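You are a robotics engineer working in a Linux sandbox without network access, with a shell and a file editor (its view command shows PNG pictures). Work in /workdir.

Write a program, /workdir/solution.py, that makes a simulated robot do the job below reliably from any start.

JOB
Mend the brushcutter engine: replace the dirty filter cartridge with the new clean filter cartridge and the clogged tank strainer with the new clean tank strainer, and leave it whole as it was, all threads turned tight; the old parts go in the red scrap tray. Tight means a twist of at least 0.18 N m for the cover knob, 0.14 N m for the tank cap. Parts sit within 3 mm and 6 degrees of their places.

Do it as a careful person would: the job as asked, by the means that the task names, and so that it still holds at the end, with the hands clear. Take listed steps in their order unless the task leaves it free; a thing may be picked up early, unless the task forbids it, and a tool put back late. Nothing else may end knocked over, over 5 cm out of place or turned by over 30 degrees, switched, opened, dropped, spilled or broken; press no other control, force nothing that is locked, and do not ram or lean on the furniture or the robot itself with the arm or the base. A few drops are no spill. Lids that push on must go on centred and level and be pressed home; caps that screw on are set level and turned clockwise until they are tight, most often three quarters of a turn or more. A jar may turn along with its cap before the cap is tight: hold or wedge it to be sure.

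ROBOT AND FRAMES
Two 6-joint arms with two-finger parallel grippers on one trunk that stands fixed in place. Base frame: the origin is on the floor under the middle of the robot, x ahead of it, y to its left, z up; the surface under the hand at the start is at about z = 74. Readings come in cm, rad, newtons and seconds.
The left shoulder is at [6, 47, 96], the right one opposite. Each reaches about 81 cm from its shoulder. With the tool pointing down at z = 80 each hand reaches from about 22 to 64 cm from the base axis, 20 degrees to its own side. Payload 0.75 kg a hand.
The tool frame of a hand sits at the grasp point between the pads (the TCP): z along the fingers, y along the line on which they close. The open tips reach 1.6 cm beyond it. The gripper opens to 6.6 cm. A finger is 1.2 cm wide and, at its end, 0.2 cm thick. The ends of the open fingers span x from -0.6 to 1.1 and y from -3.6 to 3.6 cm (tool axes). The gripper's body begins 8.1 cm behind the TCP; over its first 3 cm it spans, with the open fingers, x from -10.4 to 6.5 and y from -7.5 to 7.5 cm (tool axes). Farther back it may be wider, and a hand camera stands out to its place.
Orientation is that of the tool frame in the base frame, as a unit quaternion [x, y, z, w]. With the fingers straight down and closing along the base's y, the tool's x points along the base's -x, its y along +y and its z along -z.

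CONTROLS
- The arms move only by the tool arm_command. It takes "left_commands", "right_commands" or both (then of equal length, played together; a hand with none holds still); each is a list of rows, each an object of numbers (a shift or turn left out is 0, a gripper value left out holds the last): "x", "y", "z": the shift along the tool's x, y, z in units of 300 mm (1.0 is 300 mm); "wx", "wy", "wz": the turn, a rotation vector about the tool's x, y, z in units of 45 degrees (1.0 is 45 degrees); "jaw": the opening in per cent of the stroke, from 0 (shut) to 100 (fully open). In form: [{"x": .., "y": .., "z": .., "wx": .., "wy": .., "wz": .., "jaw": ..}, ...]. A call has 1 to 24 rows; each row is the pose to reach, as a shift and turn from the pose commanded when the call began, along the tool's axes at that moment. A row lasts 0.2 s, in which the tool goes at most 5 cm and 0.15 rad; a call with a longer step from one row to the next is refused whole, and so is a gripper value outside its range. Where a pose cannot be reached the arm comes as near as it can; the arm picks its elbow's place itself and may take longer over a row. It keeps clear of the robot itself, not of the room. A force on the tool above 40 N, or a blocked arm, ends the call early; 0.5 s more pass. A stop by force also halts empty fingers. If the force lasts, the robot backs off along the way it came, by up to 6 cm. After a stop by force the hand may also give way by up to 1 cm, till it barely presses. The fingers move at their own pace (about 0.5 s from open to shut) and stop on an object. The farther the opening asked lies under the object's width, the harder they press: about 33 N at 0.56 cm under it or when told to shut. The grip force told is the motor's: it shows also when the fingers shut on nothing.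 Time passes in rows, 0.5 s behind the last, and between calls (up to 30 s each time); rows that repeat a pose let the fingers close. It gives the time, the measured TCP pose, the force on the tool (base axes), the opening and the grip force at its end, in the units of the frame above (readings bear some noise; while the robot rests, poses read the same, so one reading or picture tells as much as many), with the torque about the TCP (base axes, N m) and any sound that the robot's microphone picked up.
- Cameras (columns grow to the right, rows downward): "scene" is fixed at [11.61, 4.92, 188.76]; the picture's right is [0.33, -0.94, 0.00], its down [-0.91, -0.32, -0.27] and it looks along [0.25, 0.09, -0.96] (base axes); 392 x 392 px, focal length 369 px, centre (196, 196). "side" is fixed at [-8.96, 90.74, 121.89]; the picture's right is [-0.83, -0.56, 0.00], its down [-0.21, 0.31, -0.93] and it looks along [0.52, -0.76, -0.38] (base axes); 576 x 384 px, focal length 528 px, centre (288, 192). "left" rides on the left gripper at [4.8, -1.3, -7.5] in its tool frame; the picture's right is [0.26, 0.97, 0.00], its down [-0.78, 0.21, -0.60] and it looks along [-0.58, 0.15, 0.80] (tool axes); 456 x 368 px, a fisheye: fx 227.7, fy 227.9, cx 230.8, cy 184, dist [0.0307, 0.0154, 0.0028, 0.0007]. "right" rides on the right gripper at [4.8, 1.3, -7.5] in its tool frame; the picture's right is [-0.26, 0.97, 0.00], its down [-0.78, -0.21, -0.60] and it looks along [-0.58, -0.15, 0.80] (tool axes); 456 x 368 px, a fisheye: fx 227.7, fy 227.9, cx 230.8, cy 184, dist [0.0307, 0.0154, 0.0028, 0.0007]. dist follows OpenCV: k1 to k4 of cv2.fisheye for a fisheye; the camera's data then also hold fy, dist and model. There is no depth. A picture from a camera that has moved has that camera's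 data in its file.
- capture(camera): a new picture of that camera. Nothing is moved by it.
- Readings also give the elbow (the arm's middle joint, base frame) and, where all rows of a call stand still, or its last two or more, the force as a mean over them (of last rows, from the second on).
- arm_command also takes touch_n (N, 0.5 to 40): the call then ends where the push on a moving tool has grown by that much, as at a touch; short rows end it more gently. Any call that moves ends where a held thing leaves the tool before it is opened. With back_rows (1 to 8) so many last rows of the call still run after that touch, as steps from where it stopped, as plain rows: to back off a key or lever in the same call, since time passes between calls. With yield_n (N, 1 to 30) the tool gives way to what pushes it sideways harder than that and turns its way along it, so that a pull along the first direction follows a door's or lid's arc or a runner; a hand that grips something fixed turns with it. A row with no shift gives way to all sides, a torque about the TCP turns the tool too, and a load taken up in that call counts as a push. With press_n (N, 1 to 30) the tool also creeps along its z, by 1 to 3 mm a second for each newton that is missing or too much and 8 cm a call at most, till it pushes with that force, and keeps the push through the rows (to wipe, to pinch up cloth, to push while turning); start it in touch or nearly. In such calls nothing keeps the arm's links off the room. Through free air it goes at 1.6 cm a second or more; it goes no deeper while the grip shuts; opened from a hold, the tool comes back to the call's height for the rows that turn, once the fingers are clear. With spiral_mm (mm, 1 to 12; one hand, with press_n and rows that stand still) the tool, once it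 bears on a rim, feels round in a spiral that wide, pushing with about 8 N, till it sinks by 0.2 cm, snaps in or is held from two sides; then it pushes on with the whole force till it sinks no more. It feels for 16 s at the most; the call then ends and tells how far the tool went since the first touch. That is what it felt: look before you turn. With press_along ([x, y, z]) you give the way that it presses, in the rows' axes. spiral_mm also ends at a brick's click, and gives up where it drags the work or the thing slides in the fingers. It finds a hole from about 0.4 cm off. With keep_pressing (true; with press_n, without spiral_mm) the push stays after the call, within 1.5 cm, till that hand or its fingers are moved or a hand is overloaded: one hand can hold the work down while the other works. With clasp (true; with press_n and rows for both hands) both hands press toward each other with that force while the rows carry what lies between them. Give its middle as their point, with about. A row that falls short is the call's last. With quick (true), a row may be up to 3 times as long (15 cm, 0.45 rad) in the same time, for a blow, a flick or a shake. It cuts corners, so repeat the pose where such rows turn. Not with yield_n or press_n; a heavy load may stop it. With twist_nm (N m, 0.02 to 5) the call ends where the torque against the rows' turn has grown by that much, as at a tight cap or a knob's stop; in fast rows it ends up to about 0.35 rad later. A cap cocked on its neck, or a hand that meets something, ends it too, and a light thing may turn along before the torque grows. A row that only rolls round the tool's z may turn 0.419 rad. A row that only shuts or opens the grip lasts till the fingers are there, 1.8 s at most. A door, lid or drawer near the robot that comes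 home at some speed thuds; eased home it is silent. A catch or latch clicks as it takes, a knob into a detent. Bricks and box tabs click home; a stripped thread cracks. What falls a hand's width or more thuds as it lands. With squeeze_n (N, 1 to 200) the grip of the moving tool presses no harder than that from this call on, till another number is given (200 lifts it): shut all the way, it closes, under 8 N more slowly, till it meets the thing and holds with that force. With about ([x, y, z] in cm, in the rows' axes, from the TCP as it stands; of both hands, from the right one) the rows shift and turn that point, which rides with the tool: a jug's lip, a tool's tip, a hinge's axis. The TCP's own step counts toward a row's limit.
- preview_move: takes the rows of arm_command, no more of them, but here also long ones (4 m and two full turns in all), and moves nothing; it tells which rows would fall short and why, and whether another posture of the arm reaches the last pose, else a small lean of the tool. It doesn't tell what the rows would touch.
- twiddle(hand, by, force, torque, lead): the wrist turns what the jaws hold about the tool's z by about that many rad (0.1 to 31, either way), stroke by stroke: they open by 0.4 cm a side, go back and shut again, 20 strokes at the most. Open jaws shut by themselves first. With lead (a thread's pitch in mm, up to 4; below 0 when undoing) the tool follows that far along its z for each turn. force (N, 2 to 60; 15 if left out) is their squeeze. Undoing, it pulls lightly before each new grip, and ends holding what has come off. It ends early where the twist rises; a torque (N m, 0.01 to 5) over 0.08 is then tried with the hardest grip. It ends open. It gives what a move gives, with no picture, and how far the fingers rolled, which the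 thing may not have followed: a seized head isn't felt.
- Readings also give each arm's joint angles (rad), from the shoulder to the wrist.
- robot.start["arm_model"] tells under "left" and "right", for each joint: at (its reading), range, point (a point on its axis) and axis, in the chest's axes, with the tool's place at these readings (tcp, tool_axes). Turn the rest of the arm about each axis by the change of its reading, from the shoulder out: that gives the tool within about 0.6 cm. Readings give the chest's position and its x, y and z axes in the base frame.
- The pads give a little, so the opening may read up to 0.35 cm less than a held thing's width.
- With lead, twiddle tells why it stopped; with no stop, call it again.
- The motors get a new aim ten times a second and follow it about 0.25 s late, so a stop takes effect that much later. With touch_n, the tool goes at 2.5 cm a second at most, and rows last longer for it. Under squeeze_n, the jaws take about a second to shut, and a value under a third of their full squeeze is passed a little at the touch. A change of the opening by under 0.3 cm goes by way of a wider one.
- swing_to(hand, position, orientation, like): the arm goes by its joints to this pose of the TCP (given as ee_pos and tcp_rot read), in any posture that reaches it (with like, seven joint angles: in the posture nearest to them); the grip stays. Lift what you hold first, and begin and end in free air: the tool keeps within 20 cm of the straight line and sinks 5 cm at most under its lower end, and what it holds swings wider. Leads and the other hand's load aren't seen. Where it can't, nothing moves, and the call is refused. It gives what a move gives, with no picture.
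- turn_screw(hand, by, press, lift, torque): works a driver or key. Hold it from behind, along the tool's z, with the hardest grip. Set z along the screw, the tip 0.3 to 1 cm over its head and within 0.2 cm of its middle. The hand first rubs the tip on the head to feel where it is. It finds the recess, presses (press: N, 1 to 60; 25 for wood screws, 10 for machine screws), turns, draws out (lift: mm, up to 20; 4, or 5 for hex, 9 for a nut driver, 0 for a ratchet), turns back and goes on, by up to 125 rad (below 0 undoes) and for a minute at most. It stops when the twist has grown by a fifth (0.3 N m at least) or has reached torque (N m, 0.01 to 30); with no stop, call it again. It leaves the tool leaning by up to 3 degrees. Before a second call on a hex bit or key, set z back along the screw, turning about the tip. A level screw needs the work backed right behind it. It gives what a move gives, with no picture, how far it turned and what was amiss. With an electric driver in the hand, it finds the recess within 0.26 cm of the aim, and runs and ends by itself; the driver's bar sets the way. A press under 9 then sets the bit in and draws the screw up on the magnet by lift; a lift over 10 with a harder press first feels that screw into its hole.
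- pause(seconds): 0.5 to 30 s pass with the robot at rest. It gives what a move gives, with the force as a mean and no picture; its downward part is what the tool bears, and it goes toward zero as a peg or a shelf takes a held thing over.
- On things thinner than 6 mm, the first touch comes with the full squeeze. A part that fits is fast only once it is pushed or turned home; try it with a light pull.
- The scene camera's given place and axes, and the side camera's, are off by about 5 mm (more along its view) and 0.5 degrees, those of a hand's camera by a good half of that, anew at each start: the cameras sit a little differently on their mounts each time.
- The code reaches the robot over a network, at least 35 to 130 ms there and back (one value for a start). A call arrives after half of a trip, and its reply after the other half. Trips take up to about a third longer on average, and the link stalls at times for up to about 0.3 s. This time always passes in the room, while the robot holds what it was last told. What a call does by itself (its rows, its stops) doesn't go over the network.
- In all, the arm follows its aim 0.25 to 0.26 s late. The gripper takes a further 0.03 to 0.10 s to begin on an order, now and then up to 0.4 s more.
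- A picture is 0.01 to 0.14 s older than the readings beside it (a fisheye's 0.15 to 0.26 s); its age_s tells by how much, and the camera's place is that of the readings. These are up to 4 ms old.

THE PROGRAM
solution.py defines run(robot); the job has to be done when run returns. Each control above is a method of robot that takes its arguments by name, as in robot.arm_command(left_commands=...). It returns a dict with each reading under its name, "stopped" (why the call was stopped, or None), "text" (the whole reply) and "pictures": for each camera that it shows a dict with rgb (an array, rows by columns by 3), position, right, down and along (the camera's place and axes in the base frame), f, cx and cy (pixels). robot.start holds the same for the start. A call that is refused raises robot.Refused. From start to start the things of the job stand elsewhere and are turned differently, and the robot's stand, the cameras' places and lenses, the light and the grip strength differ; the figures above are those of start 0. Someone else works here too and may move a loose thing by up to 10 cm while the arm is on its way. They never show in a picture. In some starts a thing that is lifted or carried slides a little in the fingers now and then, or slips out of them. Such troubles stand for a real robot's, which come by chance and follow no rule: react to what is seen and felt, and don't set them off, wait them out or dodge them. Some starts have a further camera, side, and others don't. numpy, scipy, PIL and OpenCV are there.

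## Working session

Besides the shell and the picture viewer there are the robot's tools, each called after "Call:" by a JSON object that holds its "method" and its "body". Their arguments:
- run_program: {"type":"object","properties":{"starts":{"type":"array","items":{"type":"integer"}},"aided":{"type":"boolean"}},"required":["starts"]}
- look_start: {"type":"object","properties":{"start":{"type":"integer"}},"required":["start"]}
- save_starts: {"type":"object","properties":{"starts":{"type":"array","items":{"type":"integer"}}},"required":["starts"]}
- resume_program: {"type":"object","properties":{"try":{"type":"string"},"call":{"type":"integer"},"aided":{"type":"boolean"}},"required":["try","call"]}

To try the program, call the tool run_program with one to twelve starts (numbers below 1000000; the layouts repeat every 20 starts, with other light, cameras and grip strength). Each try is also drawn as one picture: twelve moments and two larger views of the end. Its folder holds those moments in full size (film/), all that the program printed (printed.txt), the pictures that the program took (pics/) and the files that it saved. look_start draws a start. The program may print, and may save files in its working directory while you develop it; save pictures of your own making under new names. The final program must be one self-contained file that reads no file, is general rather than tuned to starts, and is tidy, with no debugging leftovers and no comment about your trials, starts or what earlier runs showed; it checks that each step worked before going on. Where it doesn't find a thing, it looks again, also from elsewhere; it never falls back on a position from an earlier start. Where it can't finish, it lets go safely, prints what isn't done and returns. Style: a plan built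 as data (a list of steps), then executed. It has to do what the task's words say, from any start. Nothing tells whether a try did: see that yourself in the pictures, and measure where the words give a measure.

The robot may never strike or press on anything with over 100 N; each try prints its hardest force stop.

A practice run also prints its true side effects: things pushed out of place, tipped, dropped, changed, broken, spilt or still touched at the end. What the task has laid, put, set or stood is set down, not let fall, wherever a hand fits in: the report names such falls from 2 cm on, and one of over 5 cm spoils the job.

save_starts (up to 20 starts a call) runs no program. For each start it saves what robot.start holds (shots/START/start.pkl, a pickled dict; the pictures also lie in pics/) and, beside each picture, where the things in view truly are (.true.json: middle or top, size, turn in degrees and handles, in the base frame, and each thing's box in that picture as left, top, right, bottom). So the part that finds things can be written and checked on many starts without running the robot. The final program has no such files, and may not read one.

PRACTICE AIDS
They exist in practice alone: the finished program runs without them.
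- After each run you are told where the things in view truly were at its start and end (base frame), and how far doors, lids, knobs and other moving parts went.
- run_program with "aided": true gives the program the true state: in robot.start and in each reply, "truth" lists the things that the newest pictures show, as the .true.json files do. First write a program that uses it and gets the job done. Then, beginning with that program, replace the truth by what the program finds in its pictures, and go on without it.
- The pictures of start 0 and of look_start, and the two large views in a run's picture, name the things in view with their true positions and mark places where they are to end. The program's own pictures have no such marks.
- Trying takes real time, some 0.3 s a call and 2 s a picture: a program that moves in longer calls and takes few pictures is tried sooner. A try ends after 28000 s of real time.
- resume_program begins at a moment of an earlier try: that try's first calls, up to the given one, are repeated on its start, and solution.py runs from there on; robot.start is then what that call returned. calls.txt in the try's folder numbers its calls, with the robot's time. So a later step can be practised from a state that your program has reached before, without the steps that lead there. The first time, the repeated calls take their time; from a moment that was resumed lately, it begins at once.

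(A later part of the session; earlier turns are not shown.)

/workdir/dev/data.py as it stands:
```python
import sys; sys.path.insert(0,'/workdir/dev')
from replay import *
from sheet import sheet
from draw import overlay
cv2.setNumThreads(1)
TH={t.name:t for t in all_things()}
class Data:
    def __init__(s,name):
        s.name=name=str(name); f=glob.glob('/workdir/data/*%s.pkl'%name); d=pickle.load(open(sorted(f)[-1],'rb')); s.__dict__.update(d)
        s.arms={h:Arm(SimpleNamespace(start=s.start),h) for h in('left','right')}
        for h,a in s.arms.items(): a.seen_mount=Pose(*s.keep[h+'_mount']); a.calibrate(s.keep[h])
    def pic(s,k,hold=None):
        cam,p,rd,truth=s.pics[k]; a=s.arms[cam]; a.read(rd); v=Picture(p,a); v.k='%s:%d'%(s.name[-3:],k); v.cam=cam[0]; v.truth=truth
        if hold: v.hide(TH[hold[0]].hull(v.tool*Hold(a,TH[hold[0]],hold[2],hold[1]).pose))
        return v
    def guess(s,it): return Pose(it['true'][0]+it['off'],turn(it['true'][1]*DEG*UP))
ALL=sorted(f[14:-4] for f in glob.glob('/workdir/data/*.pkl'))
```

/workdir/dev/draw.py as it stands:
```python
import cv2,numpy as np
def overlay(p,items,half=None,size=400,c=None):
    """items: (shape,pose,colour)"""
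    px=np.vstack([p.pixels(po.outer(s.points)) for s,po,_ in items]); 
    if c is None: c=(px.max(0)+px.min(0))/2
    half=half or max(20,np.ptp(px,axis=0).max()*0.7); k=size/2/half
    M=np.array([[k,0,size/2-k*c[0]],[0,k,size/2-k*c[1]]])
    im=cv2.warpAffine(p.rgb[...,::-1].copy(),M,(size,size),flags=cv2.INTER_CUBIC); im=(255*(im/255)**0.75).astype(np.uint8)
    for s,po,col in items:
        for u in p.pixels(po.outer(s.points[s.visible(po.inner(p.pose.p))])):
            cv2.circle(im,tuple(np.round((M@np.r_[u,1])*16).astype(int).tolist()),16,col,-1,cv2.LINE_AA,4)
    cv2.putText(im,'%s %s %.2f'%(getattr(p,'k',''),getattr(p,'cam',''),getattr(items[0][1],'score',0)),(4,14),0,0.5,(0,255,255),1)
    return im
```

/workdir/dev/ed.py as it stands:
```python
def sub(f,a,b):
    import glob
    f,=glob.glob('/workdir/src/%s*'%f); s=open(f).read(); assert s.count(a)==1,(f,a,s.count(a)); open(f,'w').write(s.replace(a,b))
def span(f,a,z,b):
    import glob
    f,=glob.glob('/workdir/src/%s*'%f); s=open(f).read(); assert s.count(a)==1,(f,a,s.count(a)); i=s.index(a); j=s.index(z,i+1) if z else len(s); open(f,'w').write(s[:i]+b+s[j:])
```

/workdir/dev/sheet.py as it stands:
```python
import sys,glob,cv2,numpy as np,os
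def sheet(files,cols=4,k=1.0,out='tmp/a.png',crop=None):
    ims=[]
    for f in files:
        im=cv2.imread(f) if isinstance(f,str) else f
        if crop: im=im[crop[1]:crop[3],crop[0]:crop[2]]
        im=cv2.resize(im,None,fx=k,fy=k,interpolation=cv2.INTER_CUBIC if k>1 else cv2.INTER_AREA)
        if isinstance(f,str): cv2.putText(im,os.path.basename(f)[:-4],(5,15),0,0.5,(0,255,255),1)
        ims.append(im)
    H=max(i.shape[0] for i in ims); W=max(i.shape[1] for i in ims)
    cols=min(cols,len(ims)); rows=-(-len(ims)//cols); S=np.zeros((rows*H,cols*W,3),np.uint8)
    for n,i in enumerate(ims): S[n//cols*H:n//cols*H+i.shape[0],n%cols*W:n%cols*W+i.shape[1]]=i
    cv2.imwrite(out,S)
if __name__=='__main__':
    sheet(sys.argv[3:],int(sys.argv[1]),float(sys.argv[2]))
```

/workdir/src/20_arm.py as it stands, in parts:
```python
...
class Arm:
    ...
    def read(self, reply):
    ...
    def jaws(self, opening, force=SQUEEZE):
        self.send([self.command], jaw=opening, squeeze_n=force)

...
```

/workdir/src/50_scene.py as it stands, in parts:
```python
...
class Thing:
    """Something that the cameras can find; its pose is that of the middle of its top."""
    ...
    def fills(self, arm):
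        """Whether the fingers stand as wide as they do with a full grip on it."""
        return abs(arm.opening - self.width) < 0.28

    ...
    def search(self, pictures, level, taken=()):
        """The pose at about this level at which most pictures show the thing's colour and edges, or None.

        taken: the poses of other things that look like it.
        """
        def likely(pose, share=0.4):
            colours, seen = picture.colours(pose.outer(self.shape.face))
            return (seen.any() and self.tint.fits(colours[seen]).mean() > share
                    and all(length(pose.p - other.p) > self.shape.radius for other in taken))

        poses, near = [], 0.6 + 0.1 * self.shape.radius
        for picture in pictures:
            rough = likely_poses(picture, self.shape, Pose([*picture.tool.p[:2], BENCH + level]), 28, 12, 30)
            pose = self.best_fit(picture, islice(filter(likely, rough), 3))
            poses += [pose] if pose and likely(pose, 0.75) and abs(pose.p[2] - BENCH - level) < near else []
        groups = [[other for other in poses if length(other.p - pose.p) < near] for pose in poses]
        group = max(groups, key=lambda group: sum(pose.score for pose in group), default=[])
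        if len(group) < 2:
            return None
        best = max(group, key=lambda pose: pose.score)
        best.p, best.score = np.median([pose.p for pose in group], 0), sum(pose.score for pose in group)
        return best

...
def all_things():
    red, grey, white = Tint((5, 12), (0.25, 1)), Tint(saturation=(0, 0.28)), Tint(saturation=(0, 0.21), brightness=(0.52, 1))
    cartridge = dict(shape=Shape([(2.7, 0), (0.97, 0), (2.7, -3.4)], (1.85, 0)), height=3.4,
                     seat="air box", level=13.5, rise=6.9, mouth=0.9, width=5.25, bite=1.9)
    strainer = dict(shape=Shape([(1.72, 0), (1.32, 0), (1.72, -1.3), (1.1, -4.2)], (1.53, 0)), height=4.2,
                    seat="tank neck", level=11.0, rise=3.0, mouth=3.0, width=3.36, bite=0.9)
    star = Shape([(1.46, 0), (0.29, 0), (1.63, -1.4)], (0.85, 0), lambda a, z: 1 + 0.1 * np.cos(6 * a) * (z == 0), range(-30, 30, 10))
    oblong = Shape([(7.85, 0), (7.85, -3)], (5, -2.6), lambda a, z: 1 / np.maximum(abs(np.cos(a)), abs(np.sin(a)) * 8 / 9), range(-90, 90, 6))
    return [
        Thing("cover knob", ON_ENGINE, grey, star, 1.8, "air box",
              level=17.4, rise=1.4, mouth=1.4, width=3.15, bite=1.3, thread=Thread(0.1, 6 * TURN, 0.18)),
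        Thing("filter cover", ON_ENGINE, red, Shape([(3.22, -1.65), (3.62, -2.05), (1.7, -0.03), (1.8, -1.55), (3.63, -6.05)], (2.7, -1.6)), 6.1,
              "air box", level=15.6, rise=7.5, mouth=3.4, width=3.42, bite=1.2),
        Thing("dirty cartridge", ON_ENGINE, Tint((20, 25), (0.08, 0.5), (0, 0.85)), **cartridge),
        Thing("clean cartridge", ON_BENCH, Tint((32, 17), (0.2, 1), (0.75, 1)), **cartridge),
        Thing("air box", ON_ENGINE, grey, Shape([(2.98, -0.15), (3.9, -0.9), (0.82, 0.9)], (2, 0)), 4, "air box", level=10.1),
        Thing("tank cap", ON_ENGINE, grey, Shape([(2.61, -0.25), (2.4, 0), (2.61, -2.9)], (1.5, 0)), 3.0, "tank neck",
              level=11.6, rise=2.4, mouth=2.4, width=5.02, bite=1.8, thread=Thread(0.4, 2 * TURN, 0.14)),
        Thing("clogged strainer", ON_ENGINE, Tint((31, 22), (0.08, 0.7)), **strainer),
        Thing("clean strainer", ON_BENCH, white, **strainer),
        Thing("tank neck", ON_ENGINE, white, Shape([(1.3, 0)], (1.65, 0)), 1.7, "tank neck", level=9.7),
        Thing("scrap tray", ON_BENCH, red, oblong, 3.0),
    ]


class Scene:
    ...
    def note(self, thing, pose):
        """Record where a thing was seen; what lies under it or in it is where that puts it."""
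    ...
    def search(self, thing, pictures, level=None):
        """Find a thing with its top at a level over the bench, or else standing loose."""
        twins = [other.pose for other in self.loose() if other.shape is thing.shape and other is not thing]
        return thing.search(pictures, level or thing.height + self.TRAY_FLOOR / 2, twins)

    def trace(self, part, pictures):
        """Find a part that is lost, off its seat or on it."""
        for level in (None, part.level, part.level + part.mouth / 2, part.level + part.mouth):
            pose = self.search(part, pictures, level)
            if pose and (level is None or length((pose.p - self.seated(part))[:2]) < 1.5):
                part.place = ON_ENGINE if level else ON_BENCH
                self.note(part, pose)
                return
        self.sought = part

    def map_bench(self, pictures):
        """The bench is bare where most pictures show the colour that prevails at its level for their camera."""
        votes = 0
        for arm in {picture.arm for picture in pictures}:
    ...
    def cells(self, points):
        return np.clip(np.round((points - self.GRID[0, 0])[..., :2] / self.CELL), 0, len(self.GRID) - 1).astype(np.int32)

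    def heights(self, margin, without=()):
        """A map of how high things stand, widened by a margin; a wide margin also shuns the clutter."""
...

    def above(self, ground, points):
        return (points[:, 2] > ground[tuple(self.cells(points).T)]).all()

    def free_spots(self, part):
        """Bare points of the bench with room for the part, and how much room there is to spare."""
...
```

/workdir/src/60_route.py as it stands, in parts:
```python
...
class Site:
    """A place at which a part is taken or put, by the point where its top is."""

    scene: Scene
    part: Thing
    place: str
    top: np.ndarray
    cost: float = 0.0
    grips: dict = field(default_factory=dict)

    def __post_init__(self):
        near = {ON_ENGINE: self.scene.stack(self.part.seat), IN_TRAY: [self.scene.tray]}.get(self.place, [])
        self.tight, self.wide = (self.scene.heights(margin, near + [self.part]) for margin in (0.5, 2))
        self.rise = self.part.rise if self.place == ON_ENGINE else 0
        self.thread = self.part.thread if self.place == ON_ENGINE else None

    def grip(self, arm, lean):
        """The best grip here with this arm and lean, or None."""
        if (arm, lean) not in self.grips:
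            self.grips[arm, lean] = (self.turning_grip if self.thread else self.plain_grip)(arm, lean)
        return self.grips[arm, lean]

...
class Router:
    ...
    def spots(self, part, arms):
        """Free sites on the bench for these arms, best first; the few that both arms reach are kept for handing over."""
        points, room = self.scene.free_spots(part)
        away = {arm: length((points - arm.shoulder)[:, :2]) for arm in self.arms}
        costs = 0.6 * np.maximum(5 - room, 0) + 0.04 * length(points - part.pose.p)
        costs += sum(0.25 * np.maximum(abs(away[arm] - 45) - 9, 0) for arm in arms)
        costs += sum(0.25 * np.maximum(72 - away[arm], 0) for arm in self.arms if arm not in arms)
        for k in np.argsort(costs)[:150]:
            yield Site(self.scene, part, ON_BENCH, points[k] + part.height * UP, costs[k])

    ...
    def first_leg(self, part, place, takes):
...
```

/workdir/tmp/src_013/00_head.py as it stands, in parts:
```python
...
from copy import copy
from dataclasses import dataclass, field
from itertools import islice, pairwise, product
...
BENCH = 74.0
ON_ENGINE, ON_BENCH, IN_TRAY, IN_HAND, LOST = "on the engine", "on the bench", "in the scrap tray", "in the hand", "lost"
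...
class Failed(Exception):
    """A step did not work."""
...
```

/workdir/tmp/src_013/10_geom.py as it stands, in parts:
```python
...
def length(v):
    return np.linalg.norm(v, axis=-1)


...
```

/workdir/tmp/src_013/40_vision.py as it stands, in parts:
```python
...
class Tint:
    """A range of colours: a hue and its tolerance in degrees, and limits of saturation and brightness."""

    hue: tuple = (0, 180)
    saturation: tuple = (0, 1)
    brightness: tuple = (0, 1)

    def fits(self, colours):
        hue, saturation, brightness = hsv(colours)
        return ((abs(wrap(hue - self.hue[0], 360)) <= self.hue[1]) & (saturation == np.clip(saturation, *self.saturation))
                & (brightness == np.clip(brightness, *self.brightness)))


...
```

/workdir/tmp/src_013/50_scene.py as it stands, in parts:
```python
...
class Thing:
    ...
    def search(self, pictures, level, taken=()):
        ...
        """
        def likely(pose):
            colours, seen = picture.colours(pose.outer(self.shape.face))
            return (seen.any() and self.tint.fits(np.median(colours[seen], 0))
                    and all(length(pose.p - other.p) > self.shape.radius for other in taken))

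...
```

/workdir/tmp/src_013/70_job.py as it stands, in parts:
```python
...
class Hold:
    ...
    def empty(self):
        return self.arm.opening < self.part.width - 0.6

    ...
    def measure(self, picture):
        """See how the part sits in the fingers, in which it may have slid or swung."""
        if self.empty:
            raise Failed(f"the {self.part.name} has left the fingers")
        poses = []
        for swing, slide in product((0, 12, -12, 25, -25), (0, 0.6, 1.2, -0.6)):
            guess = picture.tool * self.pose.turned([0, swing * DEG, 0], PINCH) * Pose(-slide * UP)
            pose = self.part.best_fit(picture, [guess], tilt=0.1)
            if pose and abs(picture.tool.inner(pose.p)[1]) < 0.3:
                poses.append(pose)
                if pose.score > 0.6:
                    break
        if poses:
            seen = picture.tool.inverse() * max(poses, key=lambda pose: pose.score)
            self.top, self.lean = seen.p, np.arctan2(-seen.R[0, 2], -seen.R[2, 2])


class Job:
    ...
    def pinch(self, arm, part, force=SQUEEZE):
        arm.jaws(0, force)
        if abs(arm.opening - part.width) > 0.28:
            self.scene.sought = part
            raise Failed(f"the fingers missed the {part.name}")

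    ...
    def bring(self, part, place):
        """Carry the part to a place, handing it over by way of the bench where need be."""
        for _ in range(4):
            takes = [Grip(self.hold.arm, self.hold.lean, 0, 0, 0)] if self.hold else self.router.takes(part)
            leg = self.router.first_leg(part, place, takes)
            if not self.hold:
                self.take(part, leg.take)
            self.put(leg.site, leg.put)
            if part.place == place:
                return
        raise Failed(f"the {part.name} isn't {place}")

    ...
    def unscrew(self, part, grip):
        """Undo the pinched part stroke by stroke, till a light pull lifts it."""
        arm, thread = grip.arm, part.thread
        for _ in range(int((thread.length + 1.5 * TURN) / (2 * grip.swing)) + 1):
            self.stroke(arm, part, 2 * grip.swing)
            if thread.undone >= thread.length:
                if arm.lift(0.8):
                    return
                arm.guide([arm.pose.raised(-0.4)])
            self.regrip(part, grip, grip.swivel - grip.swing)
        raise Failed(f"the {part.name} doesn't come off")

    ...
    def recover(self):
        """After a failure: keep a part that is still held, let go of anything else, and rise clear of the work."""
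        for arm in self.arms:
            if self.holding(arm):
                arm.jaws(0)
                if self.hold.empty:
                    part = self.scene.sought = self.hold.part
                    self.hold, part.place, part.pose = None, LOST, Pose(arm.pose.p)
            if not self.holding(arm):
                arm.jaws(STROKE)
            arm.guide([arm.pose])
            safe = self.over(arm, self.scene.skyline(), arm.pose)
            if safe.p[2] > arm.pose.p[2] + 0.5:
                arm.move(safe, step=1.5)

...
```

```bash
cd /workdir && cat dev/ed.py; cat dev/margin.py; cat dev/mock.py; cat dev/devlog.py dev/trace.py
```

```text
def sub(f,a,b):
    import glob
    f,=glob.glob('/workdir/src/%s*'%f); s=open(f).read(); assert s.count(a)==1,(f,a,s.count(a)); open(f,'w').write(s.replace(a,b))
def span(f,a,z,b):
    import glob
    f,=glob.glob('/workdir/src/%s*'%f); s=open(f).read(); assert s.count(a)==1,(f,a,s.count(a)); i=s.index(a); j=s.index(z,i+1) if z else len(s); open(f,'w').write(s[:i]+b+s[j:])
"""First survey of each logged run: the true find's score and the best false one's."""
import sys,time,re; sys.path.insert(0,'/workdir/dev')
from data import *
from multiprocessing import Pool
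src=open('dev/mkdata.py').read(); exec(src[src.index('TN='):src.index('vec=')])
def job(n):
    d=Data(n); ps=[d.pic(q) for q in d.pics if q<=d.keep['nsurvey']]; out=[]
    for name in NAMES:
        t=TH[name]; tp=top(ps[-1].truth,name)[0]; S=Scene(); lev=t.level if t.place==ON_ENGINE else None
        t=S.things[name]
        a=S.search(t,ps,lev); f=Thing.search
        Thing.search=lambda s,p,l,taken=(): f(s,p,l,[Pose(tp)])
        b=S.search(t,ps,lev); Thing.search=f
        out.append('%s %s%s'%(name[-5:],('%.1f'%a.score+(' WRONG%s'%a.p if length(a.p-tp)>1.8 else '')) if a else 'NONE',' /%.1f%s'%(b.score,b.p[:2].round()) if b else ''))
    return n+' '+' | '.join(out)
NAMES=['cover knob','tank cap','clean cartridge','clean strainer','scrap tray']
if len(sys.argv)>2: NAMES=[n for n in NAMES if any(a in n for a in sys.argv[2].split(','))]
if __name__=='__main__':
    for o in Pool(2).imap(job,[a for a in ALL if a.startswith(tuple(sys.argv[1].split(',')))]): print(o,flush=True)
"""Offline mock: ideal arms, simple contacts and threads, vision from the truth."""
import sys,json,time,traceback; sys.path.insert(0,'/workdir/dev')
import replay as M
from replay import *
cv2.setNumThreads(1)
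TN={'cover knob':'cover knob','tank cap':'tank cap','clean cartridge':'clean filter cartridge','clean strainer':'clean tank strainer','scrap tray':'red scrap tray'}
class Refused(Exception): pass
class Mock:
    Refused=Refused
    def __init__(s,n,events=()):
        s.start=pickle.load(open('/workdir/shots/%d/start.pkl'%n,'rb')); s.T=T={}; s.events=dict(events)
        for f in glob.glob('/workdir/shots/%d/pics/*.true.json'%n):
            for t in json.load(open(f))['things']: T[t['name']]=t
        T.setdefault('red scrap tray',dict(centre=[T['brushcutter engine']['centre'][0]+6,-19,75.5],yaw=-100,foot_top_z=[74,77]))
        T.setdefault('service parts tray',dict(centre=[42,36,74],yaw=-90))
        s.arm={h:Arm(s,h) for h in('left','right')}; s.q={h:a.joints.copy() for h,a in s.arm.items()}
        s.cmd={h:a.command for h,a in s.arm.items()}; s.open={h:6.6 for h in s.arm}; s.F={h:np.zeros(3) for h in s.arm}; s.tau={h:0 for h in s.arm}
        s.th={t.name:t for t in all_things()}; s.held={}; s.t=0; s.calls=0; s.pics=0; s.notes=[]; s.lifts=0
        for k,m in TN.items(): s.th[k].pose=Pose([*T[m]['centre'][:2],T[m]['foot_top_z'][1]],turn(T[m]['yaw']*DEG*UP) if k=='scrap tray' else np.eye(3))
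        for t in s.th.values():
            if t.pose is None: t.pose=Pose([*s.th['cover knob' if t.seat=='air box' else 'tank cap'].pose.p[:2],74+t.level])
        s.world=Scene(); s.world.things=s.th; s.world.tray=s.th['scrap tray']; s.world.known=True
        e=T['brushcutter engine']; p=T['service parts tray']; G=Scene.GRID
        s.front=min(e['centre'][0]-16,s.th['clean cartridge'].pose.p[0]-4,s.th['clean strainer'].pose.p[0]-4,p['centre'][0]-16)
        def rect(t,a,b): return (abs(Pose(t['centre'],turn(t['yaw']*DEG*UP)).inner(G)[...,:2])<(a,b)).all(-1)
        s.bare=(G[...,0]>s.front)&(G[...,0]<62)&(G[...,1]>-42)&(G[...,1]<58)&~rect(e,15.5,8.5)&~rect(p,7.5,8.5)&~rect(T['red scrap tray'],8.5,9.5)
        s.minq4=9; s.side=0; s.maxst=0; s.maxdq=0; s.near=99
    def note(s,*a): s.notes.append('%.0f '%s.t+' '.join(map(str,a)))
    def reply(s,stopped=None,pics={}):
        o=dict(stopped=stopped,t=s.t,pictures=pics); s.calls+=1; s.t+=.12
        for h,a in s.arm.items():
            j=np.zeros(7); j[Chain.MOVING]=s.q[h]
            o.update({h+'_joint angles':j,h+'_ee_pos':a.chain.pose(s.q[h]).p,h+'_grip_width':s.open[h],h+'_finger_force':0,h+'_contact_force':s.F[h],h+'_torque':[0,0,s.tau[h]]})
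        return o
    def pause(s,seconds): s.t+=seconds; return s.reply()
    def capture(s,camera): s.pics+=1; return s.reply(pics={camera:s.start['pictures'][camera]})
    def support(s,t,p):
        seat=s.th[t.seat].pose.p
        if length((p-seat)[:2])<.4: return ON_ENGINE,74+t.level+(t.thread.undone/TURN*t.thread.pitch if t.thread else 0)
        if s.world.in_tray(np.r_[p[:2],76]): return IN_TRAY,74.4+t.height
        return ON_BENCH,74+t.height
    def arm_command(s,quick=False,twist_nm=None,squeeze_n=None,**kw):
        (k,rows),=kw.items(); h=k[:-9]; a=s.arm[h]; base=last=s.cmd[h]; assert 1<=len(rows)<=24
        P=[base*Pose([30*r[c] for c in 'xyz'],turn([np.pi/4*r['w'+c] for c in 'xyz'])) for r in rows]
        for p in P:
            d=length(last.error_to(p).reshape(2,3)); last=p
            if (d>np.array([5,.15])*(3 if quick else 1)).any(): raise Refused('row too long %s'%d)
        s.t+=.5; ground=s.world.heights(0.01,[t for t in s.th.values() if t.name in('air box','scrap tray') or length((t.pose.p-P[-1].p)[:2])<4 or length((t.pose.p-P[0].p)[:2])<4])
        for p,r in zip(P,rows):
            s.t+=.2; s.cmd[h]=p; old=a.chain.pose(s.q[h]); sag,fr=a.chain.slack(s.q[h]); want=a.chain.solve(p,s.q[h]+sag)-sag
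            q=np.clip(s.q[h],want-fr,want+fr); new=a.chain.pose(q); s.F[h]=np.zeros(3); s.tau[h]=0
            if h in s.held:
                t,rel=s.held[h]; top=new.outer(rel); place,z=s.support(t,t.pose.p)
                if place==ON_ENGINE and top[2]<74+t.level+t.mouth: d=(s.th[t.seat].pose.p-top)*(1,1,0); s.side=max(s.side,length(d)); new=new.shifted(d); top=top+d
                place,z=s.support(t,top)
                if t.thread and place==ON_ENGINE and (top[2]<z+.1 or t.thread.undone<t.thread.length-.2):
                    u=t.thread.undone+old.error_to(new)[5]; t.thread.undone=float(np.clip(u,-.5,t.thread.length)); s.tau[h]=max(.3-u,0)*1.5
                    place,z=s.support(t,top)
                    if t.thread.undone<t.thread.length-.2 and top[2]>z: s.F[h][2]=(z-top[2])*15; new=new.raised(z-top[2])
                if top[2]<z: s.F[h][2]=(z-top[2])*15; new=new.raised(z-top[2])
                q=a.chain.solve(new,q); t.pose=Pose(new.outer(rel))
                if t.pose.p[2]>z+1.5 and s.events.get(('slip',s.lifts)) is not None and length((t.pose.p-s.from_)[:2])>=s.events[('slip',s.lifts)]:
                    del s.events[('slip',s.lifts)]; t.pose=Pose([*t.pose.p[:2],z]); t.place=place; del s.held[h]; s.open[h]=0; s.q[h]=q; s.cmd[h]=new; s.note('SLIP',t.name,t.pose.p,place); return s.reply('a held thing left the tool')
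            if abs(q-s.q[h]).max()>.75 or q[4]<.2: s.note('WRIST',h,new.p.round(),'lean %.0f sw %.0f'%(180-new.tilt/DEG,a.swivel(new)/DEG),q.round(2),h in s.held)
            s.maxdq=max(s.maxdq,abs(q-s.q[h]).max()); s.q[h]=q; s.minq4=min(s.minq4,q[4]); s.maxst=max(s.maxst,a.stretch(new))
            if ((a.chain.range-q[:,None])*(-1,1)).min()<0: s.note('RANGE',h,q)
            if not s.world.above(ground,new.outer(HAND)): s.note('HIT',h,new.p)
            o='left' if h=='right' else 'right'; s.near=min(s.near,length(new.p-s.arm[o].chain.pose(s.q[o]).p))
            if 'jaw' in r:
                s.t+=.8; s.open[h]=r['jaw']*.066
                if r['jaw']>50 and h in s.held:
                    t,_=s.held.pop(h); t.place,z=s.support(t,t.pose.p)
                    if t.pose.p[2]>z+.3: s.note('DROP',t.name,t.pose.p[2]-z)
                    t.pose=Pose([*t.pose.p[:2],z])
                    if t.place!=ON_ENGINE: s.note(h[0],t.name,'->',t.pose.p[:2].round())
                elif r['jaw']<50:
                    for t in sorted(s.th.values(),key=lambda t:-t.pose.p[2]):
                        if t.width and length((new.outer(PINCH)-t.pose.p)*(1,1,.5))<1: s.held[h]=(t,new.inner(t.pose.p)); s.open[h]=t.width; s.lifts+=not(t.thread and t.place==ON_ENGINE); t.place=IN_HAND; s.from_=t.pose.p; break
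            if twist_nm and s.tau[h]>twist_nm: s.cmd[h]=new; return s.reply('the torque grew')
        return s.reply()
def job(arg):
    n,events=arg; m=Mock(n,events); t0=time.time()
    def near(self,picture,guess,span,tilt=0):
        p=copy(m.th[self.name].pose); p.score=.9
        if tilt>.01: p.R=guess.R
        ok=length((p.p-guess.p)[:2])<span+.5 and abs(p.p[2]-guess.p[2])<1.5 and picture.colours(p.outer(self.shape.points))[1].mean()>.2
        return p if ok else None
    Thing.best_fit=lambda self,pic,gs,tilt=0:near(self,pic,gs[0],.8,tilt)
    Thing.seen_near=lambda self,pic,g:near(self,pic,g,2.5)
    Thing.search=lambda self,pics,level,taken=():([p for pic in pics if (p:=near(self,pic,Pose([*pic.tool.p[:2],74+level]),24))]+[None,None])[1]
    def map_bench(self,pictures): self.bare=m.bare; self.wood={p.arm:Tint() for p in pictures}
    Scene.map_bench=map_bench
    M.find_mount=lambda *a:None; M.calibrate=lambda *a:(np.zeros((0,3)),0)
    M.print=m.note
    if not hasattr(Router,'_fl'): Router._fl=Router.first_leg
    def fl(self,part,place,takes):
        c=time.process_time(); l=Router._fl(self,part,place,takes)
        m.note('  leg',part.name,l.take.arm.side[0],'lean %.0f sw %.0f±%.0f -> %.0f±%.0f'%tuple(np.degrees([l.take.lean,l.take.swivel,l.take.swing,l.put.swivel,l.put.swing])),'cost %.1f cpu %.1f'%(l.cost,time.process_time()-c)); return l
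    Router.first_leg=fl
    try: M.run(m)
    except Exception: m.note(traceback.format_exc())
    return '== %d front %.0f t=%.0f calls %d pics %d minq4 %.2f stretch %.1f dq %.2f near %.0f side %.2f cpu %.0f\n'%(n,m.front,m.t,m.calls,m.pics,m.minq4,m.maxst,m.maxdq,m.near,m.side,time.time()-t0)+'\n'.join(l for l in m.notes if V or not('leg' in l or '->' in l))[:4000]
if __name__=='__main__':
    from multiprocessing import Pool
    V='-v' in sys.argv; ev=[eval(a[2:]) for a in sys.argv if a.startswith('-e')]; N=[int(a) for a in sys.argv[1:] if a[0]!='-'] or range(20)
    for o in Pool(2).imap(job,[(n,ev[0] if ev else {}) for n in N]): print(o,flush=True)

# ---- development harness
import pickle as _pk, time as _tm
np.set_printoptions(precision=2,suppress=True,linewidth=170)
_LOG=[]; TRUTH={}; _F=open('dev.txt','w'); NOW=[0,0]
def log(*a): print('[%d %.0fs]'%(len(_LOG)-1,NOW[0]),*[np.round(x,2) if isinstance(x,float) else x for x in a],file=_F,flush=True)
def tru(n):
    for k,t in TRUTH.items():
        if k.endswith(n) or k.startswith(n): return t
def T(n): return np.array(tru(n)['centre'],float)
def tr(n):
    t=tru(n); return (t['centre'],t['yaw'],t['tilt']) if t else None
class Spy:
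    def __init__(s,r): s.r=r; s.start=r.start; s.Refused=r.Refused; s.note('start',{},r.start)
    def note(s,n,kw,o):
        _LOG.append((n,kw,o)); NOW[0]=o.get('t',NOW[0]); s.last=o
        for t in o.get('truth',[]): TRUTH[t['name']]=t
        extra={k:v for k,v in o.items() if v is not None and not k.startswith(('left','right','chest')) and k not in('text','truth','pictures','t','taken','arm_model')}
        if extra: log('   !!',extra)
    def __getattr__(s,n):
        def f(**kw): o=getattr(s.r,n)(**kw); s.note(n,kw,o); return o
        return f
KEEP={}
_run=globals().get('run')
def run(robot):
    try: (globals().get('main') or _run)(Spy(robot))
    finally: _pk.dump(_LOG,open('log.pkl','wb')); _pk.dump(KEEP,open('keep.pkl','wb'))

# ---- development tracing
_TN={'cover knob':'cover knob','tank cap':'tank cap','clean cartridge':'clean filter cartridge','dirty cartridge':'dirty filter cartridge','clean strainer':'clean tank strainer','clogged strainer':'clogged tank strainer','scrap tray':'red scrap tray','filter cover':'filter cover'}
def _top(n):
    t=TRUTH.get(_TN.get(n))
    if t: return np.r_[t['centre'][:2],t['foot_top_z'][1]],t['tilt']
    e=TRUTH.get('brushcutter engine')
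    if e and n in Scene.SEATS: return Pose([*e['centre'][:2],83.9],turn(e['yaw']*DEG*UP)).outer(Scene.SEATS[n]),e['tilt']
    return np.zeros(3),None
def _wrap(cls,name,after=None,before=None):
    f=getattr(cls,name)
    def g(*a,**k):
        if before: before(*a,**k)
        try: o=f(*a,**k)
        except Exception as e: log('   xx',name,type(e).__name__,str(e)[:90]); raise
        if after: after(o,*a,**k)
        return o
    setattr(cls,name,g)
def _surveyed(o,j,attempt):
    if 'nsurvey' not in KEEP: KEEP['nsurvey']=len(_LOG)-1; KEEP['bare']=j.scene.bare; KEEP['clutter']=j.scene.clutter; KEEP['things']={n:(t.pose.p,t.pose.R) for n,t in j.scene.things.items()}
    for n,t in j.scene.things.items(): log('  at',n,t.place,t.pose.p,'err',t.pose.p-_top(n)[0])
_cal=calibrate
def calibrate(arms,pics):
    o=_cal(arms,pics); KEEP['spots']=o[0]; log('calibrated',len(o[0]),o[1]/DEG)
    for a in arms: KEEP[a.side]=a.errors; KEEP[a.side+'_mount']=(a.seen_mount.p,a.seen_mount.R)
    return o
_wrap(Job,'survey',_surveyed)
_wrap(Job,'perform',before=lambda j,v,n: log('STEP',v,n,tr('brushcutter')))
_wrap(Router,'first_leg',lambda l,r,part,*a: log(' leg',part.name,l.take.arm.side,'lean %.0f sw %.0f+-%.0f -> %.0f+-%.0f'%tuple(np.degrees([l.take.lean,l.take.swivel,l.take.swing,l.put.swivel,l.put.swing])),l.site.place,l.site.top))
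_wrap(Job,'locate',lambda o,j,t,*a,**k: log('  saw',t.name,t.pose.p,'err',t.pose.p-_top(t.name)[0],'score',getattr(t.pose,'score',0.),'tilt',_top(t.name)[1]))
_wrap(Arm,'approach',lambda o,a,g,*r,**k: log('  approach',g.p,'off',a.pose.p-g.p,'deg',np.degrees(g.error_to(a.pose)[3:]).round(1),'F',a.force))
_wrap(Arm,'lift',lambda o,a,*r,**k: log('  lift',o,a.pose.p,'F',a.force))
_wrap(Job,'pinch',lambda o,j,a,part,*r,**k: log('  pinch',a.opening,a.grip_force,'top in tool',a.pose.inner(part.pose.p),'F',a.force))
_wrap(Job,'stroke',lambda o,j,a,part,ang,**k: log('  stroke %.0f undone %.0f'%(ang/DEG,part.thread.undone/DEG),'F',a.force,'tw',a.twist_about(part.pose.p),a.opening))
_wrap(Job,'wrench',lambda o,j,part,g: log('  wrench',o,g.arm.twist_about(part.pose.p),g.arm.torque,g.arm.force,'swivel %.0f'%((g.arm.swivel(g.arm.pose)-g.swivel)/DEG)))
_wrap(Job,'recover',before=lambda j: log('RECOVER'))
_wrap(Hold,'measure',lambda o,h,p: log('  hold',h.top,'lean %.1f'%(h.lean/DEG),'err',p.tool.outer(h.top)-_top(h.part.name)[0],'tilt %.1f'%((p.tool*h.pose).tilt/DEG),_top(h.part.name)[1],'UNSEEN' if h.top is h._t else ''),lambda h,p: setattr(h,'_t',h.top))
_LOW=[]
def _followed(o,a,path,**k):
    if _LOW: _LOW.append((len(path)>1,a.pose.p-_LOW[0].p,a.force[2]))
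def _lowered(o,a,g,*r):
    d=unit((g.p-a.shoulder)*(1,1,0)); B=np.array([d,np.cross(UP,d),UP]); S=_LOW[1:]; _LOW.clear()
    log('  lower',o,*['%s%s F%.0f'%('RUB' if s[0] else '',B@s[1],s[2]) for k,s in enumerate(S) if k in(0,len(S)-1) or s[0] or S[k+1][0]])
_wrap(Arm,'follow',_followed)
_wrap(Arm,'lower',_lowered,lambda a,g,*r: _LOW.__setitem__(slice(None),[g]))
```

```bash
cd /workdir && cat dev/shares.py dev/data.py; ls data | head -50; cat dev/replay.py | head -30
```

```text
"""Share of face points that fit the tint, at true finds."""
import sys,time,re; sys.path.insert(0,'/workdir/dev')
from data import *
from multiprocessing import Pool
src=open('dev/mkdata.py').read(); exec(src[src.index('TN='):src.index('vec=')])
def job(n):
    d=Data(n); out=[]; S={}; done=set(); g=[it['off'] for it in d.items if it['kind']=='saw'][0]
    def add(t,p,po):
        c,s=p.colours(po.outer(t.shape.face))
        if s.any(): out.append((t.name,n[-3:],t.tint.fits(c[s]).mean(),bool(t.tint.fits(np.median(c[s],0)))))
    ps=[d.pic(q) for q in d.pics if q<=d.keep['nsurvey']]
    for name in ['cover knob','tank cap','clean cartridge','clean strainer','scrap tray']:
        t=TH[name]; G=Pose(*d.keep['things'][name])
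        for p in ps:
            if length((p.tool.p-G.p)[:2])<28 and p.colours(G.outer(t.shape.points))[1].mean()>.5 and (po:=t.best_fit(p,[G])): add(t,p,po)
    for it in d.items:
        if it['kind']=='saw' and it['name'] in('filter cover','dirty cartridge','air box','clogged strainer','tank neck'): add(TH[it['name']],d.pic(it['k'],it['hold']),Pose(it['seen']))
    return out
if __name__=='__main__':
    O=sum(Pool(2).map(job,ALL),[])
    for n in TH:
        a=np.array([o[2:] for o in O if o[0]==n],float); print(n,len(a),'median ok %.2f'%a[:,1].mean(),[(k,round(float((a[:,0]>k).mean()),2)) for k in(.4,.6,.75,.9)],sorted({o[1] for o in O if o[0]==n and o[2]<=.75 and o[3]}))
import sys; sys.path.insert(0,'/workdir/dev')
from replay import *
from sheet import sheet
from draw import overlay
cv2.setNumThreads(1)
TH={t.name:t for t in all_things()}
class Data:
    def __init__(s,name):
        s.name=name=str(name); f=glob.glob('/workdir/data/*%s.pkl'%name); d=pickle.load(open(sorted(f)[-1],'rb')); s.__dict__.update(d)
        s.arms={h:Arm(SimpleNamespace(start=s.start),h) for h in('left','right')}
        for h,a in s.arms.items(): a.seen_mount=Pose(*s.keep[h+'_mount']); a.calibrate(s.keep[h])
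    def pic(s,k,hold=None):
        cam,p,rd,truth=s.pics[k]; a=s.arms[cam]; a.read(rd); v=Picture(p,a); v.k='%s:%d'%(s.name[-3:],k); v.cam=cam[0]; v.truth=truth
        if hold: v.hide(TH[hold[0]].hull(v.tool*Hold(a,TH[hold[0]],hold[2],hold[1]).pose))
        return v
    def guess(s,it): return Pose(it['true'][0]+it['off'],turn(it['true'][1]*DEG*UP))
ALL=sorted(f[14:-4] for f in glob.glob('/workdir/data/*.pkl'))
010_start100.pkl
010_start102.pkl
010_start105.pkl
010_start108.pkl
010_start109.pkl
010_start110.pkl
010_start113.pkl
010_start114.pkl
010_start115.pkl
010_start117.pkl
010_start118.pkl
010_start119.pkl
011_start120.pkl
011_start121.pkl
011_start123.pkl
011_start124.pkl
011_start126.pkl
011_start127.pkl
011_start128.pkl
011_start131.pkl
011_start132.pkl
011_start134.pkl
011_start135.pkl
011_start136.pkl
014_start100.pkl
014_start102.pkl
014_start104.pkl
014_start105.pkl
014_start107.pkl
014_start108.pkl
014_start109.pkl
014_start114.pkl
014_start117.pkl
014_start171.pkl
014_start173.pkl
014_start176.pkl
import sys,pickle,glob,types
import numpy as np
np.set_printoptions(precision=2,suppress=True,linewidth=170)
exec(''.join(open(f).read() for f in sorted(glob.glob('/workdir/src/*.py'))))
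def load(run,cal=True):
    L=pickle.load(open(run+'/log.pkl','rb')); keep=pickle.load(open(run+'/keep.pkl','rb'))
    r=SimpleNamespace(start=L[0][2]); arms={h:Arm(r,h) for h in('left','right')}; pics=[]; truth={}
    if cal:
        for h in arms:
            if h+'_mount' in keep: arms[h].seen_mount=Pose(*keep[h+'_mount'])
            arms[h].calibrate(keep[h])
    for k,(n,kw,o) in enumerate(L):
        if 'left_ee_pos' in o:
            for a in arms.values(): a.read(o)
        for t in o.get('truth',[]): truth[t['name']]=t
        for c,p in o['pictures'].items():
            v=Picture(p,arms.get(c)); v.k=k; v.cam=c; v.truth=dict(truth); pics.append(v)
    return SimpleNamespace(L=L,arms=arms,pics=pics,hand=[p for p in pics if p.arm],truth=truth,keep=keep,at={p.k:p for p in pics})
```

```bash
cd /workdir && python - <<'E'
import sys; sys.path.insert(0,'dev')
from ed import *
sub('40','''    """A range of colours: a hue and its tolerance in degrees, and limits of saturation and brightness."""
''','''    """A range of colours: a hue and its tolerance in degrees, and limits of saturation and brightness."""
''')
sub('40','''    brightness: tuple = (0, 1)

''','''    brightness: tuple = (0, 1)
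    share: float = 0.4  # of a face that shows them, at the least

''')
sub('50','def likely(pose, share=0.4):','def likely(pose):')
sub('50','.mean() > share','.mean() > self.tint.share')
sub('50','likely(pose, 0.75)','likely(pose)')
sub('50','Thing("scrap tray", ON_BENCH, red, oblong, 3.0)','Thing("scrap tray", ON_BENCH, replace(red, share=0.65), oblong, 3.0)')
sub('00','import dataclass, field','import dataclass, field, replace')
E
time python dev/margin.py 014,011 tray
```

```text
011_start120  tray 3.2
011_start121  tray 2.0
011_start123  tray 3.5
011_start124  tray 3.2
011_start126  tray 2.8
011_start127  tray 3.2
011_start128  tray 4.2
011_start131  tray 2.3
011_start132  tray 4.6
011_start134  tray 2.5
011_start135  tray 3.9
011_start136  tray 2.0
014_start100  tray 5.1
014_start102  tray 3.4
014_start104  tray 5.0
014_start105  tray 5.0
014_start107  tray 3.9
014_start108  tray 4.3
014_start109  tray 4.1
014_start114  tray 3.4
014_start117  tray 5.5
014_start171  tray 3.0
014_start173  tray 4.1
014_start176  tray 3.0
real	1m38.095s
user	3m5.648s
sys	0m2.529s
```

```bash
cd /workdir && cat dev/slides.py; ls runs | head -80; timeout 500 python dev/slides.py runs/011_* runs/010_* 2>&1 | tail -40
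```

```text
import sys,re,numpy as np
np.set_printoptions(precision=1,suppress=True)
for run in sys.argv[1:]:
    out=[]; n=0
    for l in open(run+'/dev.txt'):
        if m:=re.search(r' leg (\w+ \w+) \w+ lean (\S+)',l): part=m[1]; lean=float(m[2]); n+=1
        if m:=re.search(r'pinch (\S+) (\S+) top in tool \[(.*?)\]',l): top=np.array(m[3].split(),float); F=m[2]
        if m:=re.search(r'hold \[(.*?)\] lean (\S+)',l):
            t=np.array(m[1].split(),float); d=(t-top)[[0,2]]; dl=float(m[2])-lean
            if np.linalg.norm(d)>.35 or abs(dl)>7: out.append('%d %s %s %.0f°'%(n,part,d,dl))
            top=t; lean=float(m[2])
        if '!!' in l and 'held thing left' in l: out.append('%d %s OUT'%(n,part))
    print(run[5:],F,'; '.join(out))
002_start0
003_start0
003_start1
003_start2
003_start8
004_start0
005_start0
005_start4
006_start0
006_start12
006_start17
006_start3
006_start4
006_start7
006_start8
006_start9
007_start0
007_start4
007_start9
008_start0
008_start4
008_start9
009_start0
009_start1
009_start2
009_start3
009_start6
009_start9
010_start100
010_start102
010_start105
010_start108
010_start109
010_start110
010_start113
010_start114
010_start115
010_start117
010_start118
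010_start119
011_start120
011_start121
011_start123
011_start124
011_start126
011_start127
011_start128
011_start131
011_start132
011_start134
011_start135
011_start136
012_start142
012_start144
012_start145
012_start147
012_start148
012_start149
012_start150
012_start152
012_start153
012_start157
012_start158
012_start159
013_start160
013_start161
013_start162
013_start163
013_start166
013_start167
013_start170
013_start171
013_start173
013_start175
013_start176
013_start177
014_start100
014_start102
014_start104
014_start105
011_start120 32.8 
011_start121 33.1 
011_start123 30.2 
011_start124 33.1 5 filter cover OUT; 6 filter cover OUT
011_start126 33.1 
011_start127 33.0 1 cover knob OUT
011_start128 23.5 
011_start131 27.7 
011_start132 32.5 
011_start134 31.2 6 filter cover [0.3 0.5] -2°
011_start135 31.2 4 clean cartridge [-0.3  0.3] -1°; 4 clean cartridge [ 0.2 -0.3] 1°
011_start136 32.7 1 cover knob [0.  0.4] -1°
010_start100 21.8 6 cover knob [ 0.5 -0.1] 0°
010_start102 23.1 
010_start105 23.2 6 cover knob [ 0.3 -0.2] 0°; 6 cover knob [-0.4  0.2] 10°; 9 clogged strainer [ 0.2 -0.5] 0°
010_start108 22.2 7 dirty cartridge [-1.5  0.5] 18°; 7 dirty cartridge [1.1 0. ] 5°
010_start109 22.7 10 clogged strainer [ 0.2 -0.4] 5°
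010_start110 24.7 2 filter cover [0.2 0.1] -11°; 7 filter cover [0.5 0.3] 0°
010_start113 23.1 
010_start114 21.8 
010_start115 22.6 
010_start117 33.0 2 filter cover [0.3 0.6] 0°; 5 clean cartridge [0.4 0.6] -8°
010_start118 33.5 
010_start119 23.1 8 clogged strainer [ 0.2 -0.5] 0°; 9 clogged strainer [-0.7  0.8] 5°; 9 clogged strainer [ 0.7 -0.9] 0°
```

```bash
cd /workdir && cat > dev/openings.py <<'E'
"""Opening minus width at each look with a held part."""
import sys; sys.path.insert(0,'/workdir/dev')
from data import *
O={}
for n in ALL:
    d=Data(n)
    for it in d.items:
        if it['kind']=='hold':
            cam,p,rd,truth=d.pics[it['k']]
            O.setdefault(it['name'],[]).append((rd[cam+'_grip_width']-TH[it['name']].width,n))
for k,v in O.items():
    a=np.array([x[0] for x in v]); print(k,len(a),np.percentile(a,[0,2,50,98,100]),[(round(x,2),n) for x,n in v if abs(x)>.22])
E
python dev/openings.py
```

```text
cover knob 170 [-0.12 -0.12 -0.04  0.14  0.15] []
filter cover 166 [-0.19 -0.19 -0.12  0.1   0.11] []
dirty cartridge 100 [-0.1  -0.1   0.03  0.07  0.07] []
clean cartridge 111 [-0.14 -0.14 -0.02  0.07  0.07] []
tank cap 123 [-0.09 -0.09  0.04  0.1   0.12] []
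clogged strainer 141 [-0.07 -0.05 -0.01  0.03  0.05] []
clean strainer 72 [-0.06 -0.06 -0.02  0.01  0.01] []
```

```bash
cd /workdir && python - <<'E'
import sys; sys.path.insert(0,'dev')
from ed import *
sub('70','''    top: np.ndarray

    @property
    def pose(self):''','''    top: np.ndarray
    firm: bool = True

    @property
    def pose(self):''')
sub('70','return self.arm.opening < self.part.width - 0.6','return self.arm.opening < 0.5')
sub('70','''        if self.empty:
            raise Failed(f"the {self.part.name} has left the fingers")
''','''        if self.empty or (self.firm and not self.part.fills(self.arm)):
            raise Failed(f"the {self.part.name} has slipped")
''')
sub('70','if abs(arm.opening - part.width) > 0.28:','if not part.fills(arm):')
sub('70','''        """Carry the part to a place, handing it over by way of the bench where need be."""''','''        """Carry the part to a place, by way of the bench where it needs the other hand or a new grip."""''')
sub('70','''            leg = self.router.first_leg(part, place, takes)
''','''            leg = self.router.first_leg(part, ON_BENCH if self.hold and not self.hold.firm else place, takes)
''')
sub('70','if thread.undone >= thread.length:\n','if thread.undone >= thread.length and part.fills(arm):\n')
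sub('70','''                arm.jaws(0)
                if self.hold.empty:''','''                arm.jaws(0)
                self.hold.firm = self.hold.part.fills(arm)
                if self.hold.empty:''')
span('50','    def trace(self, part, pictures):','    def map_bench','''    def trace(self, part, pictures):
        """Find a part that is lost: on the bench, on its seat, or perched on something else."""
        on_seat = part.level + part.mouth * np.array([0, 0.5, 1])
        for level in (None, *on_seat, *np.arange(part.height + 1.6, self.ENGINE_HEIGHT, 1.4)):
            pose = self.search(part, pictures, level)
            seated = pose and level in on_seat and length((pose.p - self.seated(part))[:2]) < 1.5
            if pose and (seated or level is None or pose.score > 2):
                part.place = ON_ENGINE if seated else ON_BENCH
                self.note(part, pose)
                return
        self.sought = part

''')
sub('50','''    def above(self, ground, points):
        return (points[:, 2] > ground[tuple(self.cells(points).T)]).all()
''','''    def above(self, ground, points):
        """The share of the points that lie over the map."""
        return (points.T[2] > ground[tuple(self.cells(points).T)]).mean(-1)
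''')
E
grep -n "above(" src/*.py dev/*.py
```

```text
src/50_scene.py:231:    def above(self, ground, points):
src/60_route.py:55:            if stretch < EASY_REACH and self.scene.above(self.tight, pose.outer(HAND)):
src/60_route.py:56:                cramped = not self.scene.above(self.wide, pose.outer(HAND))
src/70_job.py:71:        return self.scene.above(ground, pose.outer(np.vstack([HAND, load])))
dev/mock.py:67:            if not s.world.above(ground,new.outer(HAND)): s.note('HIT',h,new.p)
```

```bash
cd /workdir && python - <<'E'
import sys; sys.path.insert(0,'dev')
from ed import *
sub('50','''        """The share of the points that lie over the map."""
        return (points.T[2] > ground[tuple(self.cells(points).T)]).mean(-1)
''','''        return (points[:, 2] > ground[tuple(self.cells(points).T)]).all()
''')
span('50','    def trace(self, part, pictures):','    def map_bench','''    def trace(self, part, pictures):
        """Find a part that is lost: on the bench, on its seat, or perched on something else."""
        on_seat = part.level + part.mouth * np.array([0, 0.5, 1])
        for level in (None, *on_seat, *np.arange(part.height + 1.6, self.ENGINE_HEIGHT, 1.4)):
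            pose = self.search(part, pictures, level)
            over_seat = pose and length((pose.p - self.seated(part))[:2]) < 1.5
            if pose and (level in on_seat if over_seat else level is None or pose.score > 2):
                part.place = ON_ENGINE if over_seat else ON_BENCH
                self.note(part, pose)
                return
        self.sought = part

''')
sub('60','''        costs = 0.6 * np.maximum(5 - room, 0) + 0.04 * length(points - part.pose.p)
''','''        ways = self.scene.cells(np.linspace(part.pose.p, points, 30))
        over_things = (self.scene.heights(1, [part])[tuple(ways.T)] > BENCH).mean(1)
        costs = 0.6 * np.maximum(5 - room, 0) + (0.04 + 0.1 * over_things) * length(points - part.pose.p)
''')
E
cat > dev/perch.py <<'E'
"""False perched finds in first surveys."""
import sys,time,re; sys.path.insert(0,'/workdir/dev')
from data import *
from multiprocessing import Pool
src=open('dev/mkdata.py').read(); exec(src[src.index('TN='):src.index('vec=')])
def job(n):
    d=Data(n); ps=[d.pic(q) for q in d.pics if q<=d.keep['nsurvey']]; out=[]; t0=time.time()
    for name in ['cover knob','tank cap','clean strainer','clogged strainer','dirty cartridge','filter cover']:
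        t=TH[name]
        for lev in np.arange(t.height+1.6,18.3,1.4):
            a=t.search(ps,lev)
            if a and length(a.p-d.keep['things'][name][0])>1.5: out.append('%s %.1f: %.1f %s'%(name,lev,a.score,a.p.round()))
    return n+' %.0fs '%(time.time()-t0)+' | '.join(out)
if __name__=='__main__':
    for o in Pool(2).imap(job,sys.argv[1:]): print(o,flush=True)
E
timeout 560 python dev/perch.py 011_start120 014_start105
```

```text
011_start120 217s cover knob 7.6: 1.0 [24. 43. 82.] | cover knob 9.0: 1.1 [24. 43. 83.] | clean strainer 8.6: 1.0 [24. 43. 83.] | clogged strainer 8.6: 1.0 [24. 43. 83.] | clogged strainer 10.0: 1.0 [24. 43. 84.]
014_start105 271s cover knob 3.4: 0.8 [43. 43. 77.] | cover knob 6.2: 0.9 [42. 44. 80.] | cover knob 7.6: 1.3 [41. 43. 82.] | clean strainer 7.2: 1.5 [41. 43. 81.]
```

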